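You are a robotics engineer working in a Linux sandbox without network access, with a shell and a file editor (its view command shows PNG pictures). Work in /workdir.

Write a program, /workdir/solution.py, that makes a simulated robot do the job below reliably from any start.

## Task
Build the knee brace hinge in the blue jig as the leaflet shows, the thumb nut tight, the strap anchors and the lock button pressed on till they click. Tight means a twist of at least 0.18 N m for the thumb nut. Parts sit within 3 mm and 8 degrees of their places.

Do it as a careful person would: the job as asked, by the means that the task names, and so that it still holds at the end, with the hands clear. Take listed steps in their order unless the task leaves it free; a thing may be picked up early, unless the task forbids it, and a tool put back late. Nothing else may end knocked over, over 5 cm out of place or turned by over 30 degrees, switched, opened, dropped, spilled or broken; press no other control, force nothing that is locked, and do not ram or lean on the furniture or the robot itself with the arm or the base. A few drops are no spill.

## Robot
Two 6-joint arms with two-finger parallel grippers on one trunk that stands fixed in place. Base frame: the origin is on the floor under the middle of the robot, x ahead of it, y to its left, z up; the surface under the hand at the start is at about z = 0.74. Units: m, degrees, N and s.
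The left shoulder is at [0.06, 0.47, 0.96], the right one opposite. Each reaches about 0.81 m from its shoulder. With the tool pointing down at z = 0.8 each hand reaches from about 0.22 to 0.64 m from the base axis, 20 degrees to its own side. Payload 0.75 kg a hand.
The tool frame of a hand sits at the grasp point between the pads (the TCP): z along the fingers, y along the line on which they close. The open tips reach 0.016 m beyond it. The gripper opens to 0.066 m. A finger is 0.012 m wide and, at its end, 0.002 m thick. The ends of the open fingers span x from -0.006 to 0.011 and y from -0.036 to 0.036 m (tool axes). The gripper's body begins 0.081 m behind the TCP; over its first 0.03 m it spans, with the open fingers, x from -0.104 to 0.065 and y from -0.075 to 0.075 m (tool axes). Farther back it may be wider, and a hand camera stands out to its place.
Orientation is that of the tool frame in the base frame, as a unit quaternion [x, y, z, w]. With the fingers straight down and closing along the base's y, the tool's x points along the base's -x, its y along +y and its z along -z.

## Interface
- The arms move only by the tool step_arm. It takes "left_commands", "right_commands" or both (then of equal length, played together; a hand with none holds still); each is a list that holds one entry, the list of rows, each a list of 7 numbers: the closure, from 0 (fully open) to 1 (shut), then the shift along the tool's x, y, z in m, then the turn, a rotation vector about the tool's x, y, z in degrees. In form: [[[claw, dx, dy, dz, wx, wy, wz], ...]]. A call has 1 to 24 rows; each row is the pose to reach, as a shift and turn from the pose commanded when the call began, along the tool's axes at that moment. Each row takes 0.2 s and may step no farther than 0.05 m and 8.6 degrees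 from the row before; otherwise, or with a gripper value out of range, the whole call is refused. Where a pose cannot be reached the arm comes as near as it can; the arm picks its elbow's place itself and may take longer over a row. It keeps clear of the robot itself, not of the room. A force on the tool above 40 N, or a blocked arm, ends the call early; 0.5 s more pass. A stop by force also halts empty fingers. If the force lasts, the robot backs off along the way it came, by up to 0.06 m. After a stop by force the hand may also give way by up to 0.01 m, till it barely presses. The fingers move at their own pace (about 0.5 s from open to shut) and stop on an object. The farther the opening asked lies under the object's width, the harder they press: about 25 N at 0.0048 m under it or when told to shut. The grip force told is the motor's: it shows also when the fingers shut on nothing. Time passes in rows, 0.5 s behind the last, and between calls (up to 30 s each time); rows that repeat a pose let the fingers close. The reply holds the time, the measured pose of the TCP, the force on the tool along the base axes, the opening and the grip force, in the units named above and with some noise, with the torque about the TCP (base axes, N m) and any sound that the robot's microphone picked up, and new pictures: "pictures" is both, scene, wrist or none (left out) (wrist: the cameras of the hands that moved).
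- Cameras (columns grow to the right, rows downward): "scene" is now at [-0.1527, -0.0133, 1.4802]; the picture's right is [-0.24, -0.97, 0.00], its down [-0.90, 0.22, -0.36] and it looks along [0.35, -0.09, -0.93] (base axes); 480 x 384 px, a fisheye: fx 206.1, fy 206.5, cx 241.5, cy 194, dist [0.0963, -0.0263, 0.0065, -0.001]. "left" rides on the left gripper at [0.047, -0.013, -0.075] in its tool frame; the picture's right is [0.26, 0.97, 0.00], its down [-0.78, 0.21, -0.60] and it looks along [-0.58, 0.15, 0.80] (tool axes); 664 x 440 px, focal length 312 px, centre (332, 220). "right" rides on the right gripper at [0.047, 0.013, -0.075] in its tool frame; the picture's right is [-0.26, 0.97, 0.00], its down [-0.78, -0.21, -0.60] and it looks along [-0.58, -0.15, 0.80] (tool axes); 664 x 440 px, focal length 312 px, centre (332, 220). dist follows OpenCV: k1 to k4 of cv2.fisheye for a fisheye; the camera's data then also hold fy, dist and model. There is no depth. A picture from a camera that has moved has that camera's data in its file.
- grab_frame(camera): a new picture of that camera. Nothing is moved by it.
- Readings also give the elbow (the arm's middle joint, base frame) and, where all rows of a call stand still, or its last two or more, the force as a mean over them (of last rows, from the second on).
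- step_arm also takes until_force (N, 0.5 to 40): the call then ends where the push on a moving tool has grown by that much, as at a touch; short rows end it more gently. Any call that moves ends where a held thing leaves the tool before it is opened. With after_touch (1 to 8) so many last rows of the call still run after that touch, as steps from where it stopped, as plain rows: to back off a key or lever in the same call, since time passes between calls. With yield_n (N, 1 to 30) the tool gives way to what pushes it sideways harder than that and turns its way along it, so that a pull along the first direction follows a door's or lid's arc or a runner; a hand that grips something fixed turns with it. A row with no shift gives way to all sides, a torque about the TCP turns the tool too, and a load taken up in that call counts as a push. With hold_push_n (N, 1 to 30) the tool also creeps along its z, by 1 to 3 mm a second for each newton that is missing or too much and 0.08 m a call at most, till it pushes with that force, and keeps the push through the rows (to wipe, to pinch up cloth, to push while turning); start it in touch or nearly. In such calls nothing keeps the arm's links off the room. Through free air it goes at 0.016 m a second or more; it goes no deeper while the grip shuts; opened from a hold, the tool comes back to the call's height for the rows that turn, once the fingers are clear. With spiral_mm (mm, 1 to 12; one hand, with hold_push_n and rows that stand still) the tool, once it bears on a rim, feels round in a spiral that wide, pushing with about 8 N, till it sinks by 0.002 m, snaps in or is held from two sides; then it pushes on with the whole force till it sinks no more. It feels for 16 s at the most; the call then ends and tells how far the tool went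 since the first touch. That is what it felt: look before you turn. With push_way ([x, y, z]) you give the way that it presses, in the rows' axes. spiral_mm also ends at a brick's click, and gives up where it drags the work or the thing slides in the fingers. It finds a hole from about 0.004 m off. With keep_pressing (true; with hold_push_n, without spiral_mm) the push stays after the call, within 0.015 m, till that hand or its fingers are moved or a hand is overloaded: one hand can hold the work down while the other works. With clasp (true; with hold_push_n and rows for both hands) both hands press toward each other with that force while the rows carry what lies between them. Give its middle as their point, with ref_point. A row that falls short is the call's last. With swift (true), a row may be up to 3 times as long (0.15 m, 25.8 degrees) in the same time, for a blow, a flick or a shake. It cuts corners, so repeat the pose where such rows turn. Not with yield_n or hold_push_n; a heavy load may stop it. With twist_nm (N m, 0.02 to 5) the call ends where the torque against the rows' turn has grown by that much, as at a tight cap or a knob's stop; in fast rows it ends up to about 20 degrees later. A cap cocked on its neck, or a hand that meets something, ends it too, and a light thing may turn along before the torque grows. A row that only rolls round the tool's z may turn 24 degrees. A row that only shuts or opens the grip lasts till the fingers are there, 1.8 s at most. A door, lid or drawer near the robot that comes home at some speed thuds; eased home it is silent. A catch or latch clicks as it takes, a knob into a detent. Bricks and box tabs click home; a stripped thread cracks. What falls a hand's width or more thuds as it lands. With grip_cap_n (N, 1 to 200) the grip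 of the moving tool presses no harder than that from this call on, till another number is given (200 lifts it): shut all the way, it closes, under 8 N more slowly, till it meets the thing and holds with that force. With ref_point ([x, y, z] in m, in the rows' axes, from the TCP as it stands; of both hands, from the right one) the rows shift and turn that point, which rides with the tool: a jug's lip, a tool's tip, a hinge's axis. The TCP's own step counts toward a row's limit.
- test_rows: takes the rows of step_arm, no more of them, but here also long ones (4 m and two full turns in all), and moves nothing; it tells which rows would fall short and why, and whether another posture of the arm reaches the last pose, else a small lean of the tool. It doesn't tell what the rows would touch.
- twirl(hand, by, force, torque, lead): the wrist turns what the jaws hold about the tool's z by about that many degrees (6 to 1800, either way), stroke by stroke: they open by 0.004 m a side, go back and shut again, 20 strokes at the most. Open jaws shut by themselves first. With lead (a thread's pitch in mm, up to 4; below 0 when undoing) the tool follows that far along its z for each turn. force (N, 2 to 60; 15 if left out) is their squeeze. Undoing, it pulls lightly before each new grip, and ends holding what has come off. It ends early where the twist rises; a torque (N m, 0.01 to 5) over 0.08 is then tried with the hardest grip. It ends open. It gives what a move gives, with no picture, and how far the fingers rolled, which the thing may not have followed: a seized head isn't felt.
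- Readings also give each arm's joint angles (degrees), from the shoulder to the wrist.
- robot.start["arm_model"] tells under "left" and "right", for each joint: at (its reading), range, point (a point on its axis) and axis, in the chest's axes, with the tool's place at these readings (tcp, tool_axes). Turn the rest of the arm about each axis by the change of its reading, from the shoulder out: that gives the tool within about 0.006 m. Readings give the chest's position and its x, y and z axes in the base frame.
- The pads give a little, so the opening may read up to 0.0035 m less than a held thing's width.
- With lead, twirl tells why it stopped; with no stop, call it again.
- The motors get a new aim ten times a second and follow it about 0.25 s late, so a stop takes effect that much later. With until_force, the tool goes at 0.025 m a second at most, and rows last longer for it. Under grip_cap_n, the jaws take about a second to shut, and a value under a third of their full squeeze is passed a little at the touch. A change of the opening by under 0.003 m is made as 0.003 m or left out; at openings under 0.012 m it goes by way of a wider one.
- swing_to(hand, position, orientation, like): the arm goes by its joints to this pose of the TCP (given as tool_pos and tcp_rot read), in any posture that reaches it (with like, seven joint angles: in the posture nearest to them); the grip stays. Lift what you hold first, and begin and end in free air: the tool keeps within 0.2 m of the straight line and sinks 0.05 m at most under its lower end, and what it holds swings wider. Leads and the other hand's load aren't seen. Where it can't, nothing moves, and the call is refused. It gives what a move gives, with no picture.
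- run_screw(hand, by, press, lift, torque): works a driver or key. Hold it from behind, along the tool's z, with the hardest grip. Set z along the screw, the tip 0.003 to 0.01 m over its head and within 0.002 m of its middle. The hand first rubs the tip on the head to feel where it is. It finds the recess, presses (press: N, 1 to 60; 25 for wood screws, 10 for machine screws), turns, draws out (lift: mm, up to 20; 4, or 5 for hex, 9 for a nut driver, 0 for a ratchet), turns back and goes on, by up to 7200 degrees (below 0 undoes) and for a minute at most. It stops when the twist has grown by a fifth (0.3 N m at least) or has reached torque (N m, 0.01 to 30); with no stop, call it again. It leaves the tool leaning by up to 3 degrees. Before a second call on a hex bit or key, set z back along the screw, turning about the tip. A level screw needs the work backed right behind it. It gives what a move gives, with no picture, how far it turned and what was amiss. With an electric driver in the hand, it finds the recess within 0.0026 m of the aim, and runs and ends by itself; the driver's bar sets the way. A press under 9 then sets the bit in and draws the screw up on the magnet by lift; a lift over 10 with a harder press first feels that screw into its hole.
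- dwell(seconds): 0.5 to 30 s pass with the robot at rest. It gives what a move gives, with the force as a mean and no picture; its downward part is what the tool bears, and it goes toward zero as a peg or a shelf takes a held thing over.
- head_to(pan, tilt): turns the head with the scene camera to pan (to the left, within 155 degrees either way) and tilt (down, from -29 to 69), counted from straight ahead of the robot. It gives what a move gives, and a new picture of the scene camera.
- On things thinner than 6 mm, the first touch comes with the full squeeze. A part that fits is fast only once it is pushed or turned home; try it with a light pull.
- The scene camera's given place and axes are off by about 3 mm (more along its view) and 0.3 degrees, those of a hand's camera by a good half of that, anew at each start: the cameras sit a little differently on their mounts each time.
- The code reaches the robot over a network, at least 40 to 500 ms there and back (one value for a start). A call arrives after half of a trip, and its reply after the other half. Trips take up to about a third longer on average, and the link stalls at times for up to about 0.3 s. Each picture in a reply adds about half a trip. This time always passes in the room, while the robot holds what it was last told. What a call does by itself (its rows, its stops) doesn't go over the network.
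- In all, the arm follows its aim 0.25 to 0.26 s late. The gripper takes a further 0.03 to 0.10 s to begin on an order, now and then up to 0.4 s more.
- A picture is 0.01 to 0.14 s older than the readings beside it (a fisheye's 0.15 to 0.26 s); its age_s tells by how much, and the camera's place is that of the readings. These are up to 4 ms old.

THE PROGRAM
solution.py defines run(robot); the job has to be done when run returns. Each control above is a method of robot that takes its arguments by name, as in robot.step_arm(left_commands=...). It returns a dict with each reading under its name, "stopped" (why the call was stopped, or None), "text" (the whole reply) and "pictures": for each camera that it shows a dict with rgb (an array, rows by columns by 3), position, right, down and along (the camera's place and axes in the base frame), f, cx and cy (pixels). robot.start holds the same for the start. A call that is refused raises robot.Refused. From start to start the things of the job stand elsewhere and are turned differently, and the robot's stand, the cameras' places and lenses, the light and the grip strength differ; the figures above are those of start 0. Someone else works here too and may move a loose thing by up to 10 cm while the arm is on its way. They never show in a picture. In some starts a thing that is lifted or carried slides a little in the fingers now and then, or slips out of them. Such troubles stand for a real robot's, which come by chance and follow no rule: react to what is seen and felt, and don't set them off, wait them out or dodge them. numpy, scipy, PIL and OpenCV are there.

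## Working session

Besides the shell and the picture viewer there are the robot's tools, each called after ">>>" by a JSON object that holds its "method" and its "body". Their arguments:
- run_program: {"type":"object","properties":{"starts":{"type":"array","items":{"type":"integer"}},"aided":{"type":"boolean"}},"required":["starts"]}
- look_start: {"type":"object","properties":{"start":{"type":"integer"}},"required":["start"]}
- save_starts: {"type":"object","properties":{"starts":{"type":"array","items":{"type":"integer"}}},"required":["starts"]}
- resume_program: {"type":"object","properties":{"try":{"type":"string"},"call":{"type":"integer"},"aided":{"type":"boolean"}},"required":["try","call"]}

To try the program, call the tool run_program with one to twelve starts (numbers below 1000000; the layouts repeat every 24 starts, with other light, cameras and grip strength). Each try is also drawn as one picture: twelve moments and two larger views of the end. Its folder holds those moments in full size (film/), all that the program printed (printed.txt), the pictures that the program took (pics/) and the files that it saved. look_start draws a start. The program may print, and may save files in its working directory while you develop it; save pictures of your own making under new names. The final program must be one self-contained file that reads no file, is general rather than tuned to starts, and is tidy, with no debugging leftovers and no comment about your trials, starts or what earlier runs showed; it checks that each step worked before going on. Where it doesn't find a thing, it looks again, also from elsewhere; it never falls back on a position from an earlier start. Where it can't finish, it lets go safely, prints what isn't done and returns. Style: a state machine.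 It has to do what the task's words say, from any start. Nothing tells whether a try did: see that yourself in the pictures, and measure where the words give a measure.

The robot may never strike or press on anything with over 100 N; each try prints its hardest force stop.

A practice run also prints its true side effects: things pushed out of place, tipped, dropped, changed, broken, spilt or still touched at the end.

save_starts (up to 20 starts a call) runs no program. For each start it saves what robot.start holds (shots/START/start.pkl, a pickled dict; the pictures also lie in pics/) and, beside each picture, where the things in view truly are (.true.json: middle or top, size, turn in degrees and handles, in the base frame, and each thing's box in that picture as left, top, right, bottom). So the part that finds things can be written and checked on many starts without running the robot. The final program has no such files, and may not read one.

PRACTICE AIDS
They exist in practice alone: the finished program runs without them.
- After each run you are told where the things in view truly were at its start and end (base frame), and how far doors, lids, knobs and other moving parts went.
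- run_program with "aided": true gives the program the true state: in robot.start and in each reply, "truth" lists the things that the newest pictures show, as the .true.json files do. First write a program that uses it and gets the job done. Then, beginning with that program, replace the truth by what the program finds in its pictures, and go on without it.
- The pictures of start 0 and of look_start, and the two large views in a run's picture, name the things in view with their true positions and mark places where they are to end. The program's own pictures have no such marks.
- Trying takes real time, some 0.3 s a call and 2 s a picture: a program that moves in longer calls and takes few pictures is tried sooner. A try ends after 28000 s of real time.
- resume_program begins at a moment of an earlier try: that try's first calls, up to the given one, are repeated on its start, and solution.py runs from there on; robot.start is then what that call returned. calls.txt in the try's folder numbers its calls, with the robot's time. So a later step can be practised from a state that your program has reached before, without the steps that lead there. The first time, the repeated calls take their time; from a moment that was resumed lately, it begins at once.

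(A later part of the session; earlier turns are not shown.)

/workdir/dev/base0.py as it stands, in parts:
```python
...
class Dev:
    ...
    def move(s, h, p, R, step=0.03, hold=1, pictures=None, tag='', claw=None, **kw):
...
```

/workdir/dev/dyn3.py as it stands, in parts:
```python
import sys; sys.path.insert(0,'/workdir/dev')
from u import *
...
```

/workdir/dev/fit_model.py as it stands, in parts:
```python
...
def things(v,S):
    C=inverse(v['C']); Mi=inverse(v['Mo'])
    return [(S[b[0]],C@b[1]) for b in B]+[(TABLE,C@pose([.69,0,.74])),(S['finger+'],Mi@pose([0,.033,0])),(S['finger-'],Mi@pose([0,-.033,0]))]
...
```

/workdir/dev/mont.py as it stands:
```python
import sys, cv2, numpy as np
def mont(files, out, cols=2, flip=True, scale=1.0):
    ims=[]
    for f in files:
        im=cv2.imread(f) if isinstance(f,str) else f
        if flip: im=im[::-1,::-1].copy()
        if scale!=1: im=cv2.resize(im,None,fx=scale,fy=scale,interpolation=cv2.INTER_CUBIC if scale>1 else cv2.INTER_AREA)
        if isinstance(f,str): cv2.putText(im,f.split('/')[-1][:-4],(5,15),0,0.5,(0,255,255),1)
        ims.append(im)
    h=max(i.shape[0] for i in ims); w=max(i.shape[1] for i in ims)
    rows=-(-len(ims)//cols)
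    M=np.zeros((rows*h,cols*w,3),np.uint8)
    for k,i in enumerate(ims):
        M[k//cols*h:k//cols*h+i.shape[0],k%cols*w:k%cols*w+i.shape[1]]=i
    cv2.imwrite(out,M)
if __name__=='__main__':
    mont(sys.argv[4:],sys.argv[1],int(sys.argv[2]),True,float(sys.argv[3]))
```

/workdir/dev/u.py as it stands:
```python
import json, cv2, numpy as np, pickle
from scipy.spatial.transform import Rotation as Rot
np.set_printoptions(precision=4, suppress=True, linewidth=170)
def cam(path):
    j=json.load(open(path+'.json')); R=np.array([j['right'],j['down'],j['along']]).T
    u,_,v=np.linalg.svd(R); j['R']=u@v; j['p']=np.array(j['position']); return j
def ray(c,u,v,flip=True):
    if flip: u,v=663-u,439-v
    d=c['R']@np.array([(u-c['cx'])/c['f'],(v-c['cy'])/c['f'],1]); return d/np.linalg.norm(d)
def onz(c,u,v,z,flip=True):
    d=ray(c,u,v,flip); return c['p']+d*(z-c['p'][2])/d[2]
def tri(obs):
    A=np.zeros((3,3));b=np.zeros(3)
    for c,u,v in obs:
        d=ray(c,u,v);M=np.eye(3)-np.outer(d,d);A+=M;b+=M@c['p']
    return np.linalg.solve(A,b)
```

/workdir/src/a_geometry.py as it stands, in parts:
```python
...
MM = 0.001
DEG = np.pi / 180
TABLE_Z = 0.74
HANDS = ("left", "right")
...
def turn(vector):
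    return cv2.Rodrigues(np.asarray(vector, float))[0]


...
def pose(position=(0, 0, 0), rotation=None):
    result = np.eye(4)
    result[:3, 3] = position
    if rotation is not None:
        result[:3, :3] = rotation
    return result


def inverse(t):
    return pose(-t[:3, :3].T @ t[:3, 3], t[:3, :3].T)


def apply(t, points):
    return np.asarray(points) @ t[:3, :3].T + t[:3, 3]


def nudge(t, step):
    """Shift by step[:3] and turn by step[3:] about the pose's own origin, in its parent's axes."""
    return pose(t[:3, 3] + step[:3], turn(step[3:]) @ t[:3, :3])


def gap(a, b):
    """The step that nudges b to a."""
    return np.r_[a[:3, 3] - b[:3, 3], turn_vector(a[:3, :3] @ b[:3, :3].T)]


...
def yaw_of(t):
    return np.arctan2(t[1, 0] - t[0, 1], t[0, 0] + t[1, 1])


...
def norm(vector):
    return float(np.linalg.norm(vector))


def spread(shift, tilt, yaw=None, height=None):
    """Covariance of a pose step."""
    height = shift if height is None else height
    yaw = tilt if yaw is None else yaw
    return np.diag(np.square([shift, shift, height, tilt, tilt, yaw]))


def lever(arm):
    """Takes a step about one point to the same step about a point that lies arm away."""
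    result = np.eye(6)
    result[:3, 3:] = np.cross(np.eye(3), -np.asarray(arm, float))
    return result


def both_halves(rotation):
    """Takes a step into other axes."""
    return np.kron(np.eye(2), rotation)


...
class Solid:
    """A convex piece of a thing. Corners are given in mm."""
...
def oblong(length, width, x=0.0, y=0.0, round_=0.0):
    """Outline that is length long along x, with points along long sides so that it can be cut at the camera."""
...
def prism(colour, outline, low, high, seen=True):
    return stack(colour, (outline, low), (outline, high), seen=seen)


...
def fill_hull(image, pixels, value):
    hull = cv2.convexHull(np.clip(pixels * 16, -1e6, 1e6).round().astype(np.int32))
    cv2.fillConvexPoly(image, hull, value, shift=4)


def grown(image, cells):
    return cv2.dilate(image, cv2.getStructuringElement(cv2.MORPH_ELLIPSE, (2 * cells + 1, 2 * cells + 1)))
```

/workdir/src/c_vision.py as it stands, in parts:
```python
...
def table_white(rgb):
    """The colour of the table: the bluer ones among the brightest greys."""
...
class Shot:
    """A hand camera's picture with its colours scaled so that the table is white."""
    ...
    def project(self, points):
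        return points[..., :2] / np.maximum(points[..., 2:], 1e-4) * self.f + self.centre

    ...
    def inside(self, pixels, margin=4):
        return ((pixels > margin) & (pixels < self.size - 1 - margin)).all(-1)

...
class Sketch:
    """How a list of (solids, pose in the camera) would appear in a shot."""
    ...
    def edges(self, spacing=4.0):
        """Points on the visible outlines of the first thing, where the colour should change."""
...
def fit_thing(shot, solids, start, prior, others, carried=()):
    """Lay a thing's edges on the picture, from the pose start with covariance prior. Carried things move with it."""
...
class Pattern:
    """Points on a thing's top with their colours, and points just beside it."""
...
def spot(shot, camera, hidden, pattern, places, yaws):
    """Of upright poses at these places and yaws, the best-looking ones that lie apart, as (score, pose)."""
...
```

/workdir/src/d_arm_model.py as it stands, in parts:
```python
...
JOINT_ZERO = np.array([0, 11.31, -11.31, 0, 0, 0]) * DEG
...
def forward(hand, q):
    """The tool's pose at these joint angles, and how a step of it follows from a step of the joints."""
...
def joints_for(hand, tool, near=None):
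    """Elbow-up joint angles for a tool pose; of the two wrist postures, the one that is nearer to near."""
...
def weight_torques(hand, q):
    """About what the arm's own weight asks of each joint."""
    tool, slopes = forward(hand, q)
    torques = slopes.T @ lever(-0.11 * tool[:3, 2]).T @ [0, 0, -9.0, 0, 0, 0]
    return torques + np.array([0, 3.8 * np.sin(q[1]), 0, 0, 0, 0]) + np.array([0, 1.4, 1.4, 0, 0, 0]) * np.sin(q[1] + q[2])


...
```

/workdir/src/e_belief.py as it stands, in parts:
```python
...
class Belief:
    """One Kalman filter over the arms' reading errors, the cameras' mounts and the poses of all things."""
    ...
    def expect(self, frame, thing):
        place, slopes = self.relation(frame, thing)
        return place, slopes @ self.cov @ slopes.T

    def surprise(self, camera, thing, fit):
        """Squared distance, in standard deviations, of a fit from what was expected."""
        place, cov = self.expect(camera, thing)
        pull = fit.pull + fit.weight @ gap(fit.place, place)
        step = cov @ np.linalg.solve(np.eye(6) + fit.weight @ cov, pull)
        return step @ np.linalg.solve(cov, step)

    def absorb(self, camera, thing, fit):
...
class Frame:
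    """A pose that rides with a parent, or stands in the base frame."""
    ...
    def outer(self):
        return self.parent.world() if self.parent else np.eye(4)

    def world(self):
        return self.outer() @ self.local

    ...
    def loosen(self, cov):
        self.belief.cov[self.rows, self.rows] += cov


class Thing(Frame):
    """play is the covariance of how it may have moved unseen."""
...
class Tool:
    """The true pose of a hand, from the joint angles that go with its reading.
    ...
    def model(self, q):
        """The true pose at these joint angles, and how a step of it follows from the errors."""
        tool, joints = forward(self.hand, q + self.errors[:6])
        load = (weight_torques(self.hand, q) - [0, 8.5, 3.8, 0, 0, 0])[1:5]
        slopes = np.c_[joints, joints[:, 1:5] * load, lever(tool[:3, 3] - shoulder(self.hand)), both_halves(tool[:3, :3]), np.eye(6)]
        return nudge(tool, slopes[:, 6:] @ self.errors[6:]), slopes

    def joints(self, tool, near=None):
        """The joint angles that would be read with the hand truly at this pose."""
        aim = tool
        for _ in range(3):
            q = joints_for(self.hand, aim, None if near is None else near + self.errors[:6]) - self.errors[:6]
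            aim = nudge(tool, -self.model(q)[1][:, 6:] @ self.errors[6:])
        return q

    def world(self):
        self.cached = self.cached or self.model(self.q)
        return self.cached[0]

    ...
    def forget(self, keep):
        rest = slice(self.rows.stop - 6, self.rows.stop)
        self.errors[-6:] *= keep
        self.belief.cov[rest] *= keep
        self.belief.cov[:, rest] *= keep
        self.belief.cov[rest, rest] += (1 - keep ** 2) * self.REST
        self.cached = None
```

```bash
cd /workdir; head -c 600 runs/012_start0/calls.txt
cat > src/f_arm.py <<'E'


# ---------------------------------------------------------------- moving soft arms

class Slack:
    """Learns how far from its command each joint comes to rest: sag under weight, and friction against its way."""

    # Per joint, in degrees: sag, sag per N m more than the usual load, friction, friction per N m more.
    USUAL = np.array([[0, 0, 0.22, 0], [1.4, 0.15, 0.78, 0.07], [0.5, 0.15, 0.46, 0.05],
                      [0, 1.1, 0.14, 0], [0.07, 0.4, 0.1, 0], [0, 0, 0.27, 0]]) * DEG
    DOUBT = np.array([[0.03, 0, 0.06, 0], [0.15, 0.04, 0.1, 0.02], [0.2, 0.2, 0.1, 0.08],
                      [0.08, 0.6, 0.05, 0], [0.1, 0.5, 0.06, 0.1], [0.08, 0, 0.08, 0]]) * DEG
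    LOAD = np.array([0, 8.5, 3.8, 0, 0, 0])

    def __init__(self, hand):
        self.hand = hand
        self.values = np.r_[self.USUAL.ravel(), np.zeros(6)]
        self.cov = np.diag(np.r_[self.DOUBT.ravel() ** 2, np.diag(spread(0.5 * MM, 0.1 * DEG))])

    def terms(self, q, way):
        load = weight_torques(self.hand, q) - self.LOAD
        return (np.eye(6)[:, :, None] * np.c_[np.ones(6), load, -way, -way * load]).reshape(6, 24)

    def command(self, q, way):
        """The pose to command so that the joints, each going its way (1, -1, or 0 for staying), rest at q."""
        return nudge(forward(self.hand, q - self.terms(q, way) @ self.values[:24])[0], -self.values[24:])

    def doubt_command(self, cov):
        self.cov[24:, 24:] += cov

    def learn(self, command, q, way, moved):
        slopes = forward(self.hand, q)[1]
        rows = np.c_[slopes @ self.terms(q, way), np.eye(6)]
        unexplained = np.where(moved, 0.04 * DEG, 1.0 * DEG)
        noise = spread(0.7 * MM, 0.12 * DEG) + slopes * unexplained ** 2 @ slopes.T
        self.doubt_command(spread(0.06 * MM, 0.01 * DEG))
        miss = gap(self.command(q, way), command)
        doubt = rows @ self.cov @ rows.T + noise
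        if miss @ np.linalg.solve(doubt, miss) < 60:
            gain = self.cov @ rows.T @ np.linalg.inv(doubt)
            self.values = self.values + gain @ miss
            self.cov = self.cov - gain @ rows @ self.cov


class Arm:
    WORTH_MOVING = np.array([0.02, 0.04, 0.08, 0.12, 0.1, 0.25]) * DEG

    def __init__(self, robot, belief, hand):
        self.robot, self.hand = robot, hand
        self.tool = Tool(belief, hand, self.joints_in(robot.start))
        self.mount = inverse(forward(hand, self.tool.q)[0]) @ picture_pose(robot.start["pictures"][hand])
        self.camera = Frame(belief, self.tool, self.mount, spread(1.2 * MM, 0.15 * DEG))
        self.slack = Slack(hand)
        self.command = None
        self.closure = 0.0
        self.opening = robot.start[hand + "_opening"]
        self.reply = robot.start
        self.whites = []

    def joints_in(self, reply):
        tool = pose(reply[self.hand + "_tool_pos"], Rotation.from_quat(reply[self.hand + "_tcp_rot"]).as_matrix())
        return joints_for(self.hand, tool, np.delete(reply[self.hand + "_joint angles"], 2) * DEG + JOINT_ZERO)

    def read(self, reply):
        self.reply = reply
        self.opening = max(0.0, reply[self.hand + "_opening"])
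        self.tool.follow(self.joints_in(reply))

    def shot(self, picture=None):
        picture = picture or self.robot.grab_frame(camera=self.hand)["pictures"][self.hand]
        self.tool.follow(joints_for(self.hand, picture_pose(picture) @ inverse(self.mount), self.tool.q))
        self.whites.append(table_white(picture["rgb"]))
        usual = np.median(self.whites, 0)
        return Shot(picture, usual * np.clip(self.whites[-1].mean() / usual.mean(), 0.9, 1.1))

    def fingers(self):
        return [(FINGERS[side], pose([0, side * self.opening / 2, 0])) for side in (1, -1)]

    def swing(self, tool):
        """Go by the joints through free air, which also makes the commanded pose known."""
        q = self.tool.joints(tool)
        self.command = self.slack.command(q, np.sign(q - self.tool.q))
        self.read(self.robot.swing_to(hand=self.hand, position=self.command[:3, 3].tolist(),
                                      orientation=Rotation.from_matrix(self.command[:3, :3]).as_quat().tolist()))

    def send(self, commands, closures=None, **options):
        """Command these poses row by row. Tells why the robot stopped early, or None."""
        closures = [self.closure] * len(commands) if closures is None else closures
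        rows, before = [], self.command
        for command, closure in zip(commands, closures):
            step = gap(command, before)
            count = int(max(norm(step[:3]) / 0.045, norm(step[3:]) / (7.5 * DEG))) + 1
            rows += [(closure, nudge(before, step * (k + 1) / count)) for k in range(count)]
            before = command
        for first in range(0, len(rows), 24):
            steps = [both_halves(self.command[:3, :3].T) @ gap(command, self.command) for _, command in rows[first:first + 24]]
            table = [[float(closure), *step[:3].round(4).tolist(), *(step[3:] / DEG).round(2).tolist()]
                     for (closure, _), step in zip(rows[first:], steps)]
            reply = self.robot.step_arm(**{self.hand + "_commands": [table]}, **options)
            self.command = self.command @ pose(table[-1][1:4], turn(np.multiply(table[-1][4:], DEG)))
            self.closure = table[-1][0]
            self.read(reply)
            if reply["stopped"]:
                self.command = forward(self.hand, self.tool.q)[0]
                self.slack.doubt_command(spread(3 * MM, 0.5 * DEG))
                return reply["stopped"]
        return None

    def follow(self, path, free=True, **options):
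        """Pass through these joint angles, a row each, taking up each joint's friction before it is to move."""
        start = self.tool.q
        way, turned, commands = np.zeros(6), start.copy(), []
        path = [start, *path, path[-1]]
        for k, q in enumerate(path):
            ahead = path[min(k + 2, len(path) - 1)] - turned
            way = np.where(np.abs(ahead) > self.WORTH_MOVING, np.sign(ahead), way)
            turned = np.where(way * (q - turned) > 0, q, turned)
            commands.append(self.slack.command(turned, way))
        stopped = self.send(commands, **options)
        if free and not stopped:
            moved = (way != 0) & (np.abs(path[-1] - path[max(0, len(path) - 6)]) > 2 * self.WORTH_MOVING)
            self.slack.learn(self.command, self.tool.q, way, moved)
        return stopped

    def line(self, goal, pace):
        """Joint angles along the straight way to goal, at about pace a row, easing in and out."""
        start, q, path = self.tool.world(), self.tool.q, []
        step = gap(goal, start)
        for share in eased(max(norm(step[:3]), 0.2 * norm(step[3:])) / pace):
            q = self.tool.joints(nudge(start, step * share), q)
            path.append(q)
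        return path

    def slide(self, goal, pace=0.012, free=True, **options):
        return self.follow(self.line(goal, pace), free, **options)

    def travel(self, goal, load, floor):
        """Go by the joints, keeping the points load (tool frame) above the height floor on the way."""
        start, end = self.tool.q, self.tool.joints(goal)
        way = max(norm(goal[:3, 3] - self.tool.world()[:3, 3]) / 0.024, np.abs(end - start).max() / (5 * DEG))
        lowest = [apply(self.tool.model(q)[0], load)[:, 2].min() for q in (start, end)]
        path = []
        for share in eased(way):
            q = start + share * (end - start)
            tool, slopes = self.tool.model(q)
            least = min(floor, lowest[0] + share * (lowest[1] - lowest[0]))
            q[1] += max(0.0, least - apply(tool, load)[:, 2].min()) / slopes[2, 1]
            path.append(q)
        return self.follow(path)

    def trim(self, goal, point, within, tries=5):
        """Bring a point of the tool's frame over its place at goal, by the waist and the wrist alone."""
        for _ in range(tries):
            here = apply(self.tool.world(), point)
            miss = (apply(goal, point) - here)[:2]
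            if norm(miss) < within:
                return True
            slopes = (lever(here - self.tool.world()[:3, 3]) @ self.tool.model(self.tool.q)[1][:, :6])[:2] * [1, 0, 0, 1, 1, 0]
            if self.follow([self.tool.q + 0.8 * np.linalg.pinv(slopes, 0.05) @ miss]):
                return False
        return norm((apply(goal, point) - apply(self.tool.world(), point))[:2]) < within

    def settle(self, goal, point=(0, 0, 0), within=1 * MM, height=1.5 * MM, angle=0.7 * DEG):
        for _ in range(3):
            miss = gap(goal, self.tool.world())
            if norm(miss[:2]) < 2 * MM and abs(miss[2]) < height and norm(miss[3:]) < angle:
                break
            if self.slide(goal, 0.004):
                return False
        return self.trim(goal, point, within)

    def grip(self, opening, **options):
        closure = float(np.clip(1 - opening / 0.066, 0, 1))
        return self.send([self.command] * 2, [closure] * 2, **options)


def picture_pose(picture):
    axes = np.array([picture["right"], picture["down"], picture["along"]]).T
    return pose(picture["position"], Rotation.from_matrix(axes).as_matrix())


def eased(rows):
    shares = np.linspace(0, 1, int(rows) + 2)[1:]
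    return shares ** 2 * (3 - 2 * shares)
E
cat > src/g_scene.py <<'E'


# ---------------------------------------------------------------- keeping track of the table by sight

def level(shift, yaw):
    """Covariance for a thing that lies flat."""
    return spread(shift, 0.05 * DEG, yaw, 0.15 * MM)


class Scene:
    def __init__(self, robot):
        self.belief = Belief()
        self.arms = {hand: Arm(robot, self.belief, hand) for hand in HANDS}
        self.things = []
        self.jig = self.tray = None
        self.patterns = {}

    def add(self, name, parent, local, cov, play):
        self.things.append(Thing(self.belief, name, parent, local, cov, play))
        return self.things[-1]

    def calibrate(self, arm, shot):
        """Find how the camera sits on its mount from the outline of the fingers."""
        solids = [Solid(apply(place, solid.corners) / MM, solid.colour, solid.seen) for finger, place in arm.fingers() for solid in finger]
        wall = [([prism("table", oblong(3000, 3000), 500, 510, seen=False)], np.eye(4))]
        place, cov = self.belief.expect(arm.camera, arm.tool)
        fit = fit_thing(shot, solids, place, 2 * cov, wall)
        if fit.support > 0.35:
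            self.belief.absorb(arm.camera, arm.tool, fit)
        return fit.support > 0.35

    def fit(self, arm, shot, solids, start, prior, thing=None, steady=False):
        """Fit solids in a shot amid all else. With steady, what stands on the table moves along with them."""
        view = inverse(arm.camera.world())
        hands = [(solids, view @ other.tool.world() @ place) for other in self.arms.values()
                 for solids, place in other.fingers() + [(PALM, np.eye(4))] * (other is not arm)]
        rest = [other for other in self.things if other is not thing and not other.lost]
        hands += [(other.kind.solids, view @ other.world()) for other in rest if isinstance(other.parent, Tool)]
        standing = [(other.kind.solids, view @ other.world()) for other in rest if not isinstance(other.parent, Tool)]
        standing.append((TABLE, view @ pose([0.69, 0, TABLE_Z])))
        if not steady:
            return fit_thing(shot, solids, start, prior, hands + standing)
        back = inverse(view @ thing.world())
        return fit_thing(shot, solids, start, prior, hands, [(other, back @ place) for other, place in standing])

    def see_fixture(self, arm, shot, fixture):
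        """Take the camera's pose from the jig or the tray."""
        place, cov = self.belief.expect(arm.camera, fixture)
        corners = apply(place, fixture.kind.solids[0].corners)
        if (shot.inside(shot.project(corners)) & (corners[:, 2] > 0.02)).sum() < 6:
            return False
        turning = both_halves(np.eye(3)) @ lever(place[:3, 3])
        prior = 2 * cov + turning @ spread(0.7 * MM, 0.3 * DEG) @ turning.T
        fits = [self.fit(arm, shot, fixture.kind.solids, place, prior, fixture, True)]
        draws = np.random.default_rng(0).multivariate_normal(np.zeros(6), cov + turning @ spread(1 * MM, 0.5 * DEG) @ turning.T, 6)
        for draw in draws:
            if fits[-1].support > 0.6 or fits[0].support > 0.45 and np.trace(cov[3:, 3:]) < DEG ** 2:
                break
            fits.append(self.fit(arm, shot, fixture.kind.solids, nudge(place, draw), prior + cov, fixture, True))
        fit = max(fits, key=lambda f: f.support)
        LOG(f"  {arm.hand} {fixture.name} {fit.support:.2f} n{fit.count:.0f} tries {len(fits)}", shot, arm, fixture, fit)
        if fit.support < 0.42 or fit.count < 25:
            return False
        if self.belief.surprise(arm.camera, fixture, fit) > 25:
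            arm.tool.forget(0.0)
        self.belief.absorb(arm.camera, fixture, fit)
        return True

    def see(self, arm, shot, thing, least=0.5):
        """Update a part's pose. Tells whether it is about where it was believed to be."""
        place, cov = self.belief.expect(arm.camera, thing)
        axes = both_halves(arm.camera.world()[:3, :3].T @ thing.outer()[:3, :3])
        play = axes @ thing.play @ axes.T
        fit = self.fit(arm, shot, thing.kind.solids, place, 2 * cov + 0.02 * play, thing)
        if fit.support < 0.75:
            wide = self.fit(arm, shot, thing.kind.solids, place, 2 * cov + play, thing)
            fit = wide if wide.count > 1.1 * fit.count and wide.support > fit.support else fit
        LOG(f"  {arm.hand} {thing.name} {fit.support:.2f} n{fit.count:.0f}", shot, arm, thing, fit)
        if fit.support < least or fit.count < 8:
            return False
        if self.belief.surprise(arm.camera, thing, fit) > 20:
            thing.loosen(thing.play)
        self.belief.absorb(arm.camera, thing, fit)
        return True

    def look(self, arm, *things):
        shot = arm.shot()
        for fixture in (self.jig, self.tray):
            if fixture:
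                self.see_fixture(arm, shot, fixture)
        return shot, [self.see(arm, shot, thing) for thing in things]

    def candidates(self, arm, shot, name, places, yaws):
        hidden = np.zeros(shot.image[::2, ::2].shape[:2], np.uint8)
        fingers = [(solids, inverse(arm.camera.local) @ place) for solids, place in arm.fingers()]
        for piece in Sketch(shot, fingers).pieces:
            fill_hull(hidden, piece[3] / 2, 1)
        if name not in self.patterns:
            self.patterns[name] = Pattern(KINDS[name].solids)
        return spot(shot, arm.camera.world(), grown(hidden, 3) > 0, self.patterns[name], places, yaws)

    def discover_fixture(self, arm, shot, name):
        places = grid((0.3, 0.75), (-0.14, 0.16), 0.008, TABLE_Z)
        for _, place in self.candidates(arm, shot, name, places, np.arange(-15, 16, 2.5) * DEG)[:2]:
            fixture = self.add(name, None, place, spread(0.03, 0.01 * DEG, 5 * DEG, 0.05 * MM), None)
            seen, cov = self.belief.expect(arm.camera, fixture)
            before = self.belief.cov.copy()
            anchor = np.diag(np.square([1 / 0.006] * 3 + [0, 0, 0]))
            self.belief.absorb(arm.camera, fixture, Fit(seen, anchor, np.zeros(6), 1, 1))
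            if self.see_fixture(arm, shot, fixture):
                return fixture
            self.belief.cov = before
            self.things.remove(fixture)
        return None


def grid(xs, ys, step, z):
    return np.array([(x, y, z) for x in np.arange(*xs, step) for y in np.arange(*ys, step)])
E
cat > dev/lib.py <<'E'
import sys,glob,os,time; sys.path.insert(0,'/workdir/dev')
from u import *
from mont import mont
VERB=[0]; IMS=[]
def overlay(shot,sc,arm,thing,fit,scale=1):
    im=cv2.resize(np.clip(shot.image[...,::-1]*215,0,255).astype(np.uint8),None,fx=scale,fy=scale,interpolation=cv2.INTER_CUBIC)
    th=[(thing.kind.solids,fit.place)]+[(s,inverse(arm.camera.local)@p) for s,p in arm.fingers()]+[([prism('table',oblong(3000,3000),900,910,False)],np.eye(4))]
    e=Sketch(shot,th).edges(3)
    for p in shot.project(apply(fit.place,e.point)): cv2.circle(im,tuple(np.rint(((p+.5)*scale-.5)*16).astype(int)),10,(0,0,255),-1,cv2.LINE_AA,4)
    return im
def LOG(text,shot=None,arm=None,thing=None,fit=None):
    if VERB[0]: print(text)
    if VERB[0]>1 and shot is not None: IMS.append(overlay(shot,None,arm,thing,fit))
for f in sorted(glob.glob('/workdir/src/[a-y]_*.py')): exec(compile(open(f).read(),f,'exec'))
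class Fake:
    def __init__(s,start): s.start=start
def truth(s):
    out=[]
    for f in glob.glob(f'/workdir/shots/{s}/pics/*.true.json'):
        for t in json.load(open(f))['things']:
            if not any(t['name']==o['name'] and norm(np.subtract(t['centre'],o['centre']))<.005 for o in out): out.append(t)
    return out
E
cat > dev/t_start.py <<'E'
from lib import *
VERB[0]=int(os.environ.get('V',0)); res={}
for s in map(int,sys.argv[1:]):
    t0=time.time(); d=pickle.load(open(f'shots/{s}/start.pkl','rb')); sc=Scene(Fake(d)); out=''
    for h in HANDS:
        a=sc.arms[h]; shot=a.shot(d['pictures'][h]); out+=f' cal{int(sc.calibrate(a,shot))}'
        for nm in ('jig','tray'):
            if getattr(sc,nm) is None: setattr(sc,nm,sc.discover_fixture(a,shot,nm)); ok=getattr(sc,nm) is not None
            else: ok=sc.see_fixture(a,shot,getattr(sc,nm))
            out+=f' {nm}{int(ok)}'
    f=lambda t:'-' if t is None else f'({t.world()[0,3]:.3f} {t.world()[1,3]:.3f} {yaw_of(t.world())/DEG:.1f})'
    pl=[t for t in truth(s) if t['name']=='green stop pin'][0]
    e=None if sc.tray is None else (np.r_[(apply(sc.tray.world(),[-.0285,-.0808,0])-pl['centre'])[:2]*1000,yaw_of(sc.tray.world())/DEG-pl['yaw']-90]).round(1)
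    print(s,out,f(sc.jig),f(sc.tray),e,round(time.time()-t0,1),[(sc.arms[h].tool.errors[:6]/DEG).round(1) for h in HANDS])
    if sc.jig and sc.tray: res[s]=(sc.jig.world(),sc.tray.world())
if IMS: mont(IMS[:9],'/tmp/a.png',3,True,.8)
if len(res)>10: pickle.dump(res,open('dev/fixtures.pkl','wb'))
E
python3 dev/t_start.py $(seq 0 19)
```

```text
1 1.9 s swing_to
2 3.4 s swing_to
3 4.6 s step_arm
4 5.8 s step_arm
5 7.0 s step_arm
6 8.4 s step_arm
7 9.7 s step_arm
8 10.9 s step_arm
9 12.2 s step_arm
10 13.5 s step_arm
11 14.8 s step_arm
12 16.2 s step_arm
13 17.7 s step_arm
14 19.1 s step_arm
15 20.3 s step_arm
16 21.5 s step_arm
17 22.7 s step_arm
18 24.0 s step_arm
19 25.2 s step_arm
20 26.4 s step_arm
21 28.6 s step_arm
22 31.1 s step_arm
23 33.3 s step_arm
24 35.5 s step_arm
25 37.7 s step_arm
26 39.9 s step_arm
27 42.5 s step_arm
28 44.8 s step_arm
29 47.1 s step_arm
30 49.3 s step_arm
31 51.5 s step_arm
32 53.8 s step_arm
33 56.0 0  cal1 jig1 tray1 cal1 jig1 tray1 (0.596 0.009 0.0) (0.417 -0.085 -3.0) [ -0.8 -84.1  -0. ] 0.9 [array([-0.6, -0.5,  0.9,  2.1, -0.9,  0.8]), array([-1.1, -0.3,  0.6,  2.2, -0.6,  1.9])]
1  cal1 jig1 tray1 cal1 jig1 tray1 (0.582 0.031 -2.1) (0.396 -0.014 -3.3) [-15.5 -19.7  -2.3] 0.8 [array([ 3.3,  3.7, -4.1,  4. , -0.7,  2.1]), array([ 3.7,  2.8, -4. , -3.6,  1.1,  1.7])]
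2  cal1 jig1 tray1 cal1 jig1 tray1 (0.594 0.090 -1.7) (0.439 0.028 -2.7) [-1.6 36.3 -1.7] 1.2 [array([ 0.7,  0.9, -0.4, -2.1, -0.5, -1.1]), array([ 1.2,  0.5, -0.5, -1.2, -0.5, -2.7])]
3  cal1 jig0 tray1 cal1 jig0 tray1 - (0.432 -0.009 -3.4) [5.5 2.7 0.6] 2.0 [array([ 0.3,  0.1, -0.4, -2.1,  1. ,  0.4]), array([ 0.2,  0.3, -0.7, -0.4, -2. ,  0.7])]
4  cal1 jig1 tray1 cal1 jig1 tray1 (0.594 0.009 -0.7) (0.421 -0.010 -1.5) [ 0.5  2.4 -0.5] 0.9 [array([-0.9,  0.1, -0.2,  1.3,  0.4,  1.5]), array([ 0.4, -0.3,  0.5,  1.1, -1.9,  0.3])]
5  cal1 jig1 tray1 cal1 jig1 tray1 (0.590 0.061 -1.8) (0.446 -0.038 0.4) [ -3.1 -36.8  -1.6] 0.7 [array([ 3.5,  3. , -0.9, -3.1, -3.4,  4.6]), array([ 1.3,  2.7, -3.7,  2.1, -1.7,  1.6])]
6  cal1 jig1 tray1 cal1 jig1 tray1 (0.594 0.047 -2.4) (0.420 0.009 -3.3) [-0.9  0.  -2.3] 0.8 [array([ 3.6,  2.9, -2.4, -2.2, -4.9, -0.2]), array([ 2.1,  3.3, -4.6,  2.8, -1.3,  3. ])]
7  cal1 jig0 tray1 cal1 jig0 tray1 - (0.408 -0.034 1.5) [  2.8 -24.8   0.5] 2.1 [array([-0.8, -1.5,  1.3, -1.9,  2.4, -4.5]), array([-1.4, -1.4,  1.3, -1.6,  1.5, -2.9])]
8  cal1 jig1 tray1 cal1 jig1 tray1 (0.586 0.075 5.8) (0.449 -0.050 5.7) [ 13.5 -41.5   5.7] 0.9 [array([ 3.2,  1.2, -1.9,  2.1,  2. ,  6.9]), array([ 1.8,  2.7, -3.5, -0.8, -2.6, -2.6])]
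9  cal1 jig1 tray1 cal1 jig1 tray1 (0.577 0.050 1.6) (0.437 -0.175 1.8) [  -8.9 -162.4    0.8] 0.8 [array([ 2.2,  2.4, -3.9,  5.2,  0.6,  1.8]), array([ 2.8,  2.6, -3.9,  0.4,  0.8,  2.4])]
10  cal1 jig0 tray1 cal1 jig1 tray1 (0.594 0.006 -1.1) (0.427 0.008 -7.0) [ 0.3  0.6 -1. ] 0.8 [array([ 0.1,  0.1, -0.3, -0.8, -0.1, -0.2]), array([ 0.2,  0.2,  0.1, -1.2,  0.4,  0.4])]
11  cal1 jig0 tray1 cal1 jig1 tray1 (0.602 0.045 -0.4) (0.433 0.020 -2.2) [  9.1 -14.   -0.2] 1.4 [array([-1.8, -1.1,  0.9, -3.9,  1.2, -0.5]), array([-1. , -1.1,  1.5, -0.2, -1.5, -0.8])]
12  cal1 jig0 tray1 cal1 jig0 tray1 - (0.431 -0.064 -0.4) [  4.2 -78.1   0.6] 2.3 [array([ 0.2,  0.2, -0.4, -0.8, -0.4,  1.2]), array([ 0.1,  0.3, -0.5,  0.3, -1.2,  2. ])]
13  cal1 jig1 tray1 cal1 jig1 tray1 (0.602 0.010 0.3) (0.437 0.048 -2.6) [12.5 37.9  0.4] 0.4 [array([-0.8,  0.4,  0.1,  1.3, -0.7,  0. ]), array([ 0.8,  0.1,  0.5, -3.4, -3.4, -0.7])]
14  cal1 jig0 tray1 cal1 jig0 tray1 - (0.425 -0.040 -4.7) [ -2.2 -49.2   0.3] 2.0 [array([-0.6, -1. ,  0.3, -1.3,  1. ,  0.8]), array([-1. , -0.7,  1.4, -0.2,  4.1,  1.8])]
15  cal1 jig1 tray1 cal1 jig1 tray1 (0.594 0.102 -0.0) (0.444 -0.014 4.0) [  4.  -21.8  -0. ] 1.1 [array([ 0.9,  0.3,  0. , -4. , -0.2, -1.6]), array([ 0.2,  0.5, -0.7,  2.4, -1. , -0.4])]
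16  cal1 jig1 tray1 cal1 jig1 tray1 (0.595 0.016 0.2) (0.439 0.005 -0.9) [2.8 5.3 0.1] 0.9 [array([ 0.9, -0.1,  0.5, -3.2, -0.8, -2.5]), array([-0.2,  0.5, -0.5,  0.3,  0. , -1.5])]
17  cal1 jig1 tray1 cal1 jig1 tray1 (0.598 0.006 -0.5) (0.459 -0.094 -0.2) [   4.8 -110.1   -0.2] 0.8 [array([-0.3,  0.2,  0. ,  0.3, -1.4, -0.7]), array([ 0.5,  0.1,  0.5, -1.4, -1.4, -2.7])]
18  cal1 jig1 tray1 cal1 jig1 tray1 (0.592 0.016 1.1) (0.453 0.011 1.0) [1.1 3.6 1. ] 0.4 [array([-0.6, -0.5,  0.7,  2.3,  0.7,  1.3]), array([-0.6, -0.4,  0.6,  2.1, -0.6,  1. ])]
19  cal1 jig1 tray1 cal1 jig1 tray1 (0.596 0.090 -1.8) (0.447 -0.005 0.8) [-1.6  0.6 -2.2] 1.4 [array([ 1.2,  0.4, -0.3, -4.1, -2.3,  0.2]), array([ 0.5,  0.5, -1.5, -0.4,  1. ,  0. ])]
```

```bash
cd /workdir; cat >> src/c_vision.py <<'E'


def straightened(picture, target):
    """The head's fisheye picture as a plain camera aimed at target would take it."""
    along = np.subtract(target, picture["position"])
    right = np.cross(along, [0, 0, 1])
    axes = np.array([v / norm(v) for v in (right, np.cross(along, right), along)])
    old = np.array([[picture["f"], 0, picture["cx"] - 0.5], [0, picture["fy"], picture["cy"] - 0.5], [0, 0, 1]])
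    new = np.array([[520.0, 0, 331.5], [0, 520.0, 139.5], [0, 0, 1]])
    maps = cv2.fisheye.initUndistortRectifyMap(old, np.array(picture["dist"], float), axes @ picture_pose(picture)[:3, :3], new, (664, 280), cv2.CV_32F)
    return dict(rgb=cv2.remap(picture["rgb"], *maps, cv2.INTER_CUBIC), position=picture["position"],
                right=axes[0], down=axes[1], along=axes[2], f=520.0, cx=332, cy=140)


def picture_pose(picture):
    axes = np.array([picture["right"], picture["down"], picture["along"]]).T
    return pose(picture["position"], Rotation.from_matrix(axes).as_matrix())
E
python3 - <<'E'
s=open('/workdir/src/f_arm.py').read(); a=s.index('def picture_pose'); b=s.index('def eased'); open('/workdir/src/f_arm.py','w').write(s[:a]+s[b:])
E
cat > dev/t_scene.py <<'E'
from lib import *
ims=[]; P={n:Pattern(KINDS[n].solids) for n in ('jig','tray')}
for s in range(20):
    d=pickle.load(open(f'shots/{s}/start.pkl','rb')); p=straightened(d['pictures']['scene'],(.55,0,.74)); shot=Shot(p,table_white(p['rgb'])); C=picture_pose(p); im=p['rgb'][...,::-1].copy(); out=''
    for n in P:
        c=spot(shot,C,np.zeros((140,332),bool),P[n],grid((.3,.75),(-.14,.16),.004,.74),np.arange(-15,16,1.5)*DEG)
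        if not c: out+=' none'; continue
        T=c[0][1]; out+=f' {n} {c[0][0]:.2f} ({T[0,3]:.3f} {T[1,3]:.3f} {yaw_of(T)/DEG:.1f})'
        cv2.polylines(im,[cv2.convexHull(shot.project(apply(inverse(C)@T,KINDS[n].solids[0].corners)).round().astype(np.int32))],True,(0,0,255),1)
    pl=[t for t in truth(s) if t['name']=='green stop pin'][0]
    print(s,out,np.r_[(apply(T,[-.0285,-.0808,0])-pl['centre'])[:2]*1000,yaw_of(T)/DEG-pl['yaw']-90].round(1),d['head pan, tilt']); ims.append(im)
mont(ims[:10],'/tmp/a.png',2,False)
E
python3 dev/t_scene.py
```

```text
0  jig 0.87 (0.584 0.012 0.0) tray 0.50 (0.404 -0.040 -4.5) [-15.8 -38.3  -1.5] [-13.9, 68.8]
1  jig 0.90 (0.580 0.008 0.0) tray 0.45 (0.400 -0.032 -1.5) [ -8.6 -39.   -0.5] [5.8, 58.8]
2  jig 0.84 (0.588 0.008 0.0) tray 0.37 (0.436 -0.048 -1.5) [ -2.6 -40.   -0.5] [-11.7, 68.8]
3  jig 0.91 (0.584 0.012 1.5) tray 0.51 (0.416 -0.052 -6.0) [-13.8 -38.4  -2. ] [-2.4, 36.0]
4  jig 0.87 (0.580 0.008 -1.5) tray 0.47 (0.408 -0.052 -1.5) [-12.6 -40.   -0.5] [-1.8, 61.9]
5  jig 0.80 (0.584 0.008 -1.5) tray 0.48 (0.440 -0.036 1.5) [ -7.4 -35.5  -0.5] [-2.4, 32.4]
6  jig 0.64 (0.588 0.008 -1.5) tray 0.43 (0.408 -0.032 -3.0) [-12.7 -41.2  -2. ] [-13.0, 37.3]
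7  jig 0.92 (0.596 0.012 -1.5) tray 0.56 (0.412 -0.048 1.5) [  6.6 -38.5   0.5] [13.7, 54.3]
8  jig 0.80 (0.588 0.000 0.0) tray 0.50 (0.440 -0.064 -1.5) [ -5.6 -52.   -1.5] [-10.9, 65.0]
9  jig 0.82 (0.580 0.012 0.0) none [131.5  25.2  -1. ] [-16.3, 68.8]
10  jig 0.85 (0.580 0.008 0.0) tray 0.43 (0.412 -0.028 -6.0) [-13.8 -36.4   0. ] [23.7, 58.1]
11  jig 0.78 (0.584 0.064 -1.5) tray 0.49 (0.412 -0.004 -3.0) [-12.7 -37.2  -1. ] [-10.9, 68.8]
12  jig 0.83 (0.584 0.008 0.0) tray 0.49 (0.424 -0.020 -1.5) [ -4.6 -33.   -0.5] [16.7, 58.2]
13  jig 0.65 (0.576 0.008 -1.5) tray 0.47 (0.404 -0.084 -4.5) [-22.8 -93.3  -1.5] [1.0, 44.2]
14  jig 0.88 (0.580 0.008 0.0) none [159.5  -3.8   5. ] [-22.0, 68.8]
15  jig 0.92 (0.584 0.004 -1.5) none [136.4  -1.   -5.5] [20.8, 34.2]
16  jig 0.85 (0.588 0.012 0.0) tray 0.52 (0.432 -0.040 -1.5) [ -4.6 -39.   -0.5] [-16.4, 61.5]
17  jig 0.86 (0.592 0.004 1.5) tray 0.47 (0.452 -0.028 0.0) [ -1.5 -43.8   0. ] [-8.3, 55.5]
18  jig 0.82 (0.580 0.016 0.0) tray 0.56 (0.444 -0.028 -1.5) [-11.6 -34.   -1.5] [10.8, 55.3]
19  jig 0.70 (0.588 0.012 0.0) tray 0.54 (0.440 -0.044 1.5) [ -7.4 -38.5  -1.5] [14.5, 33.3]
```

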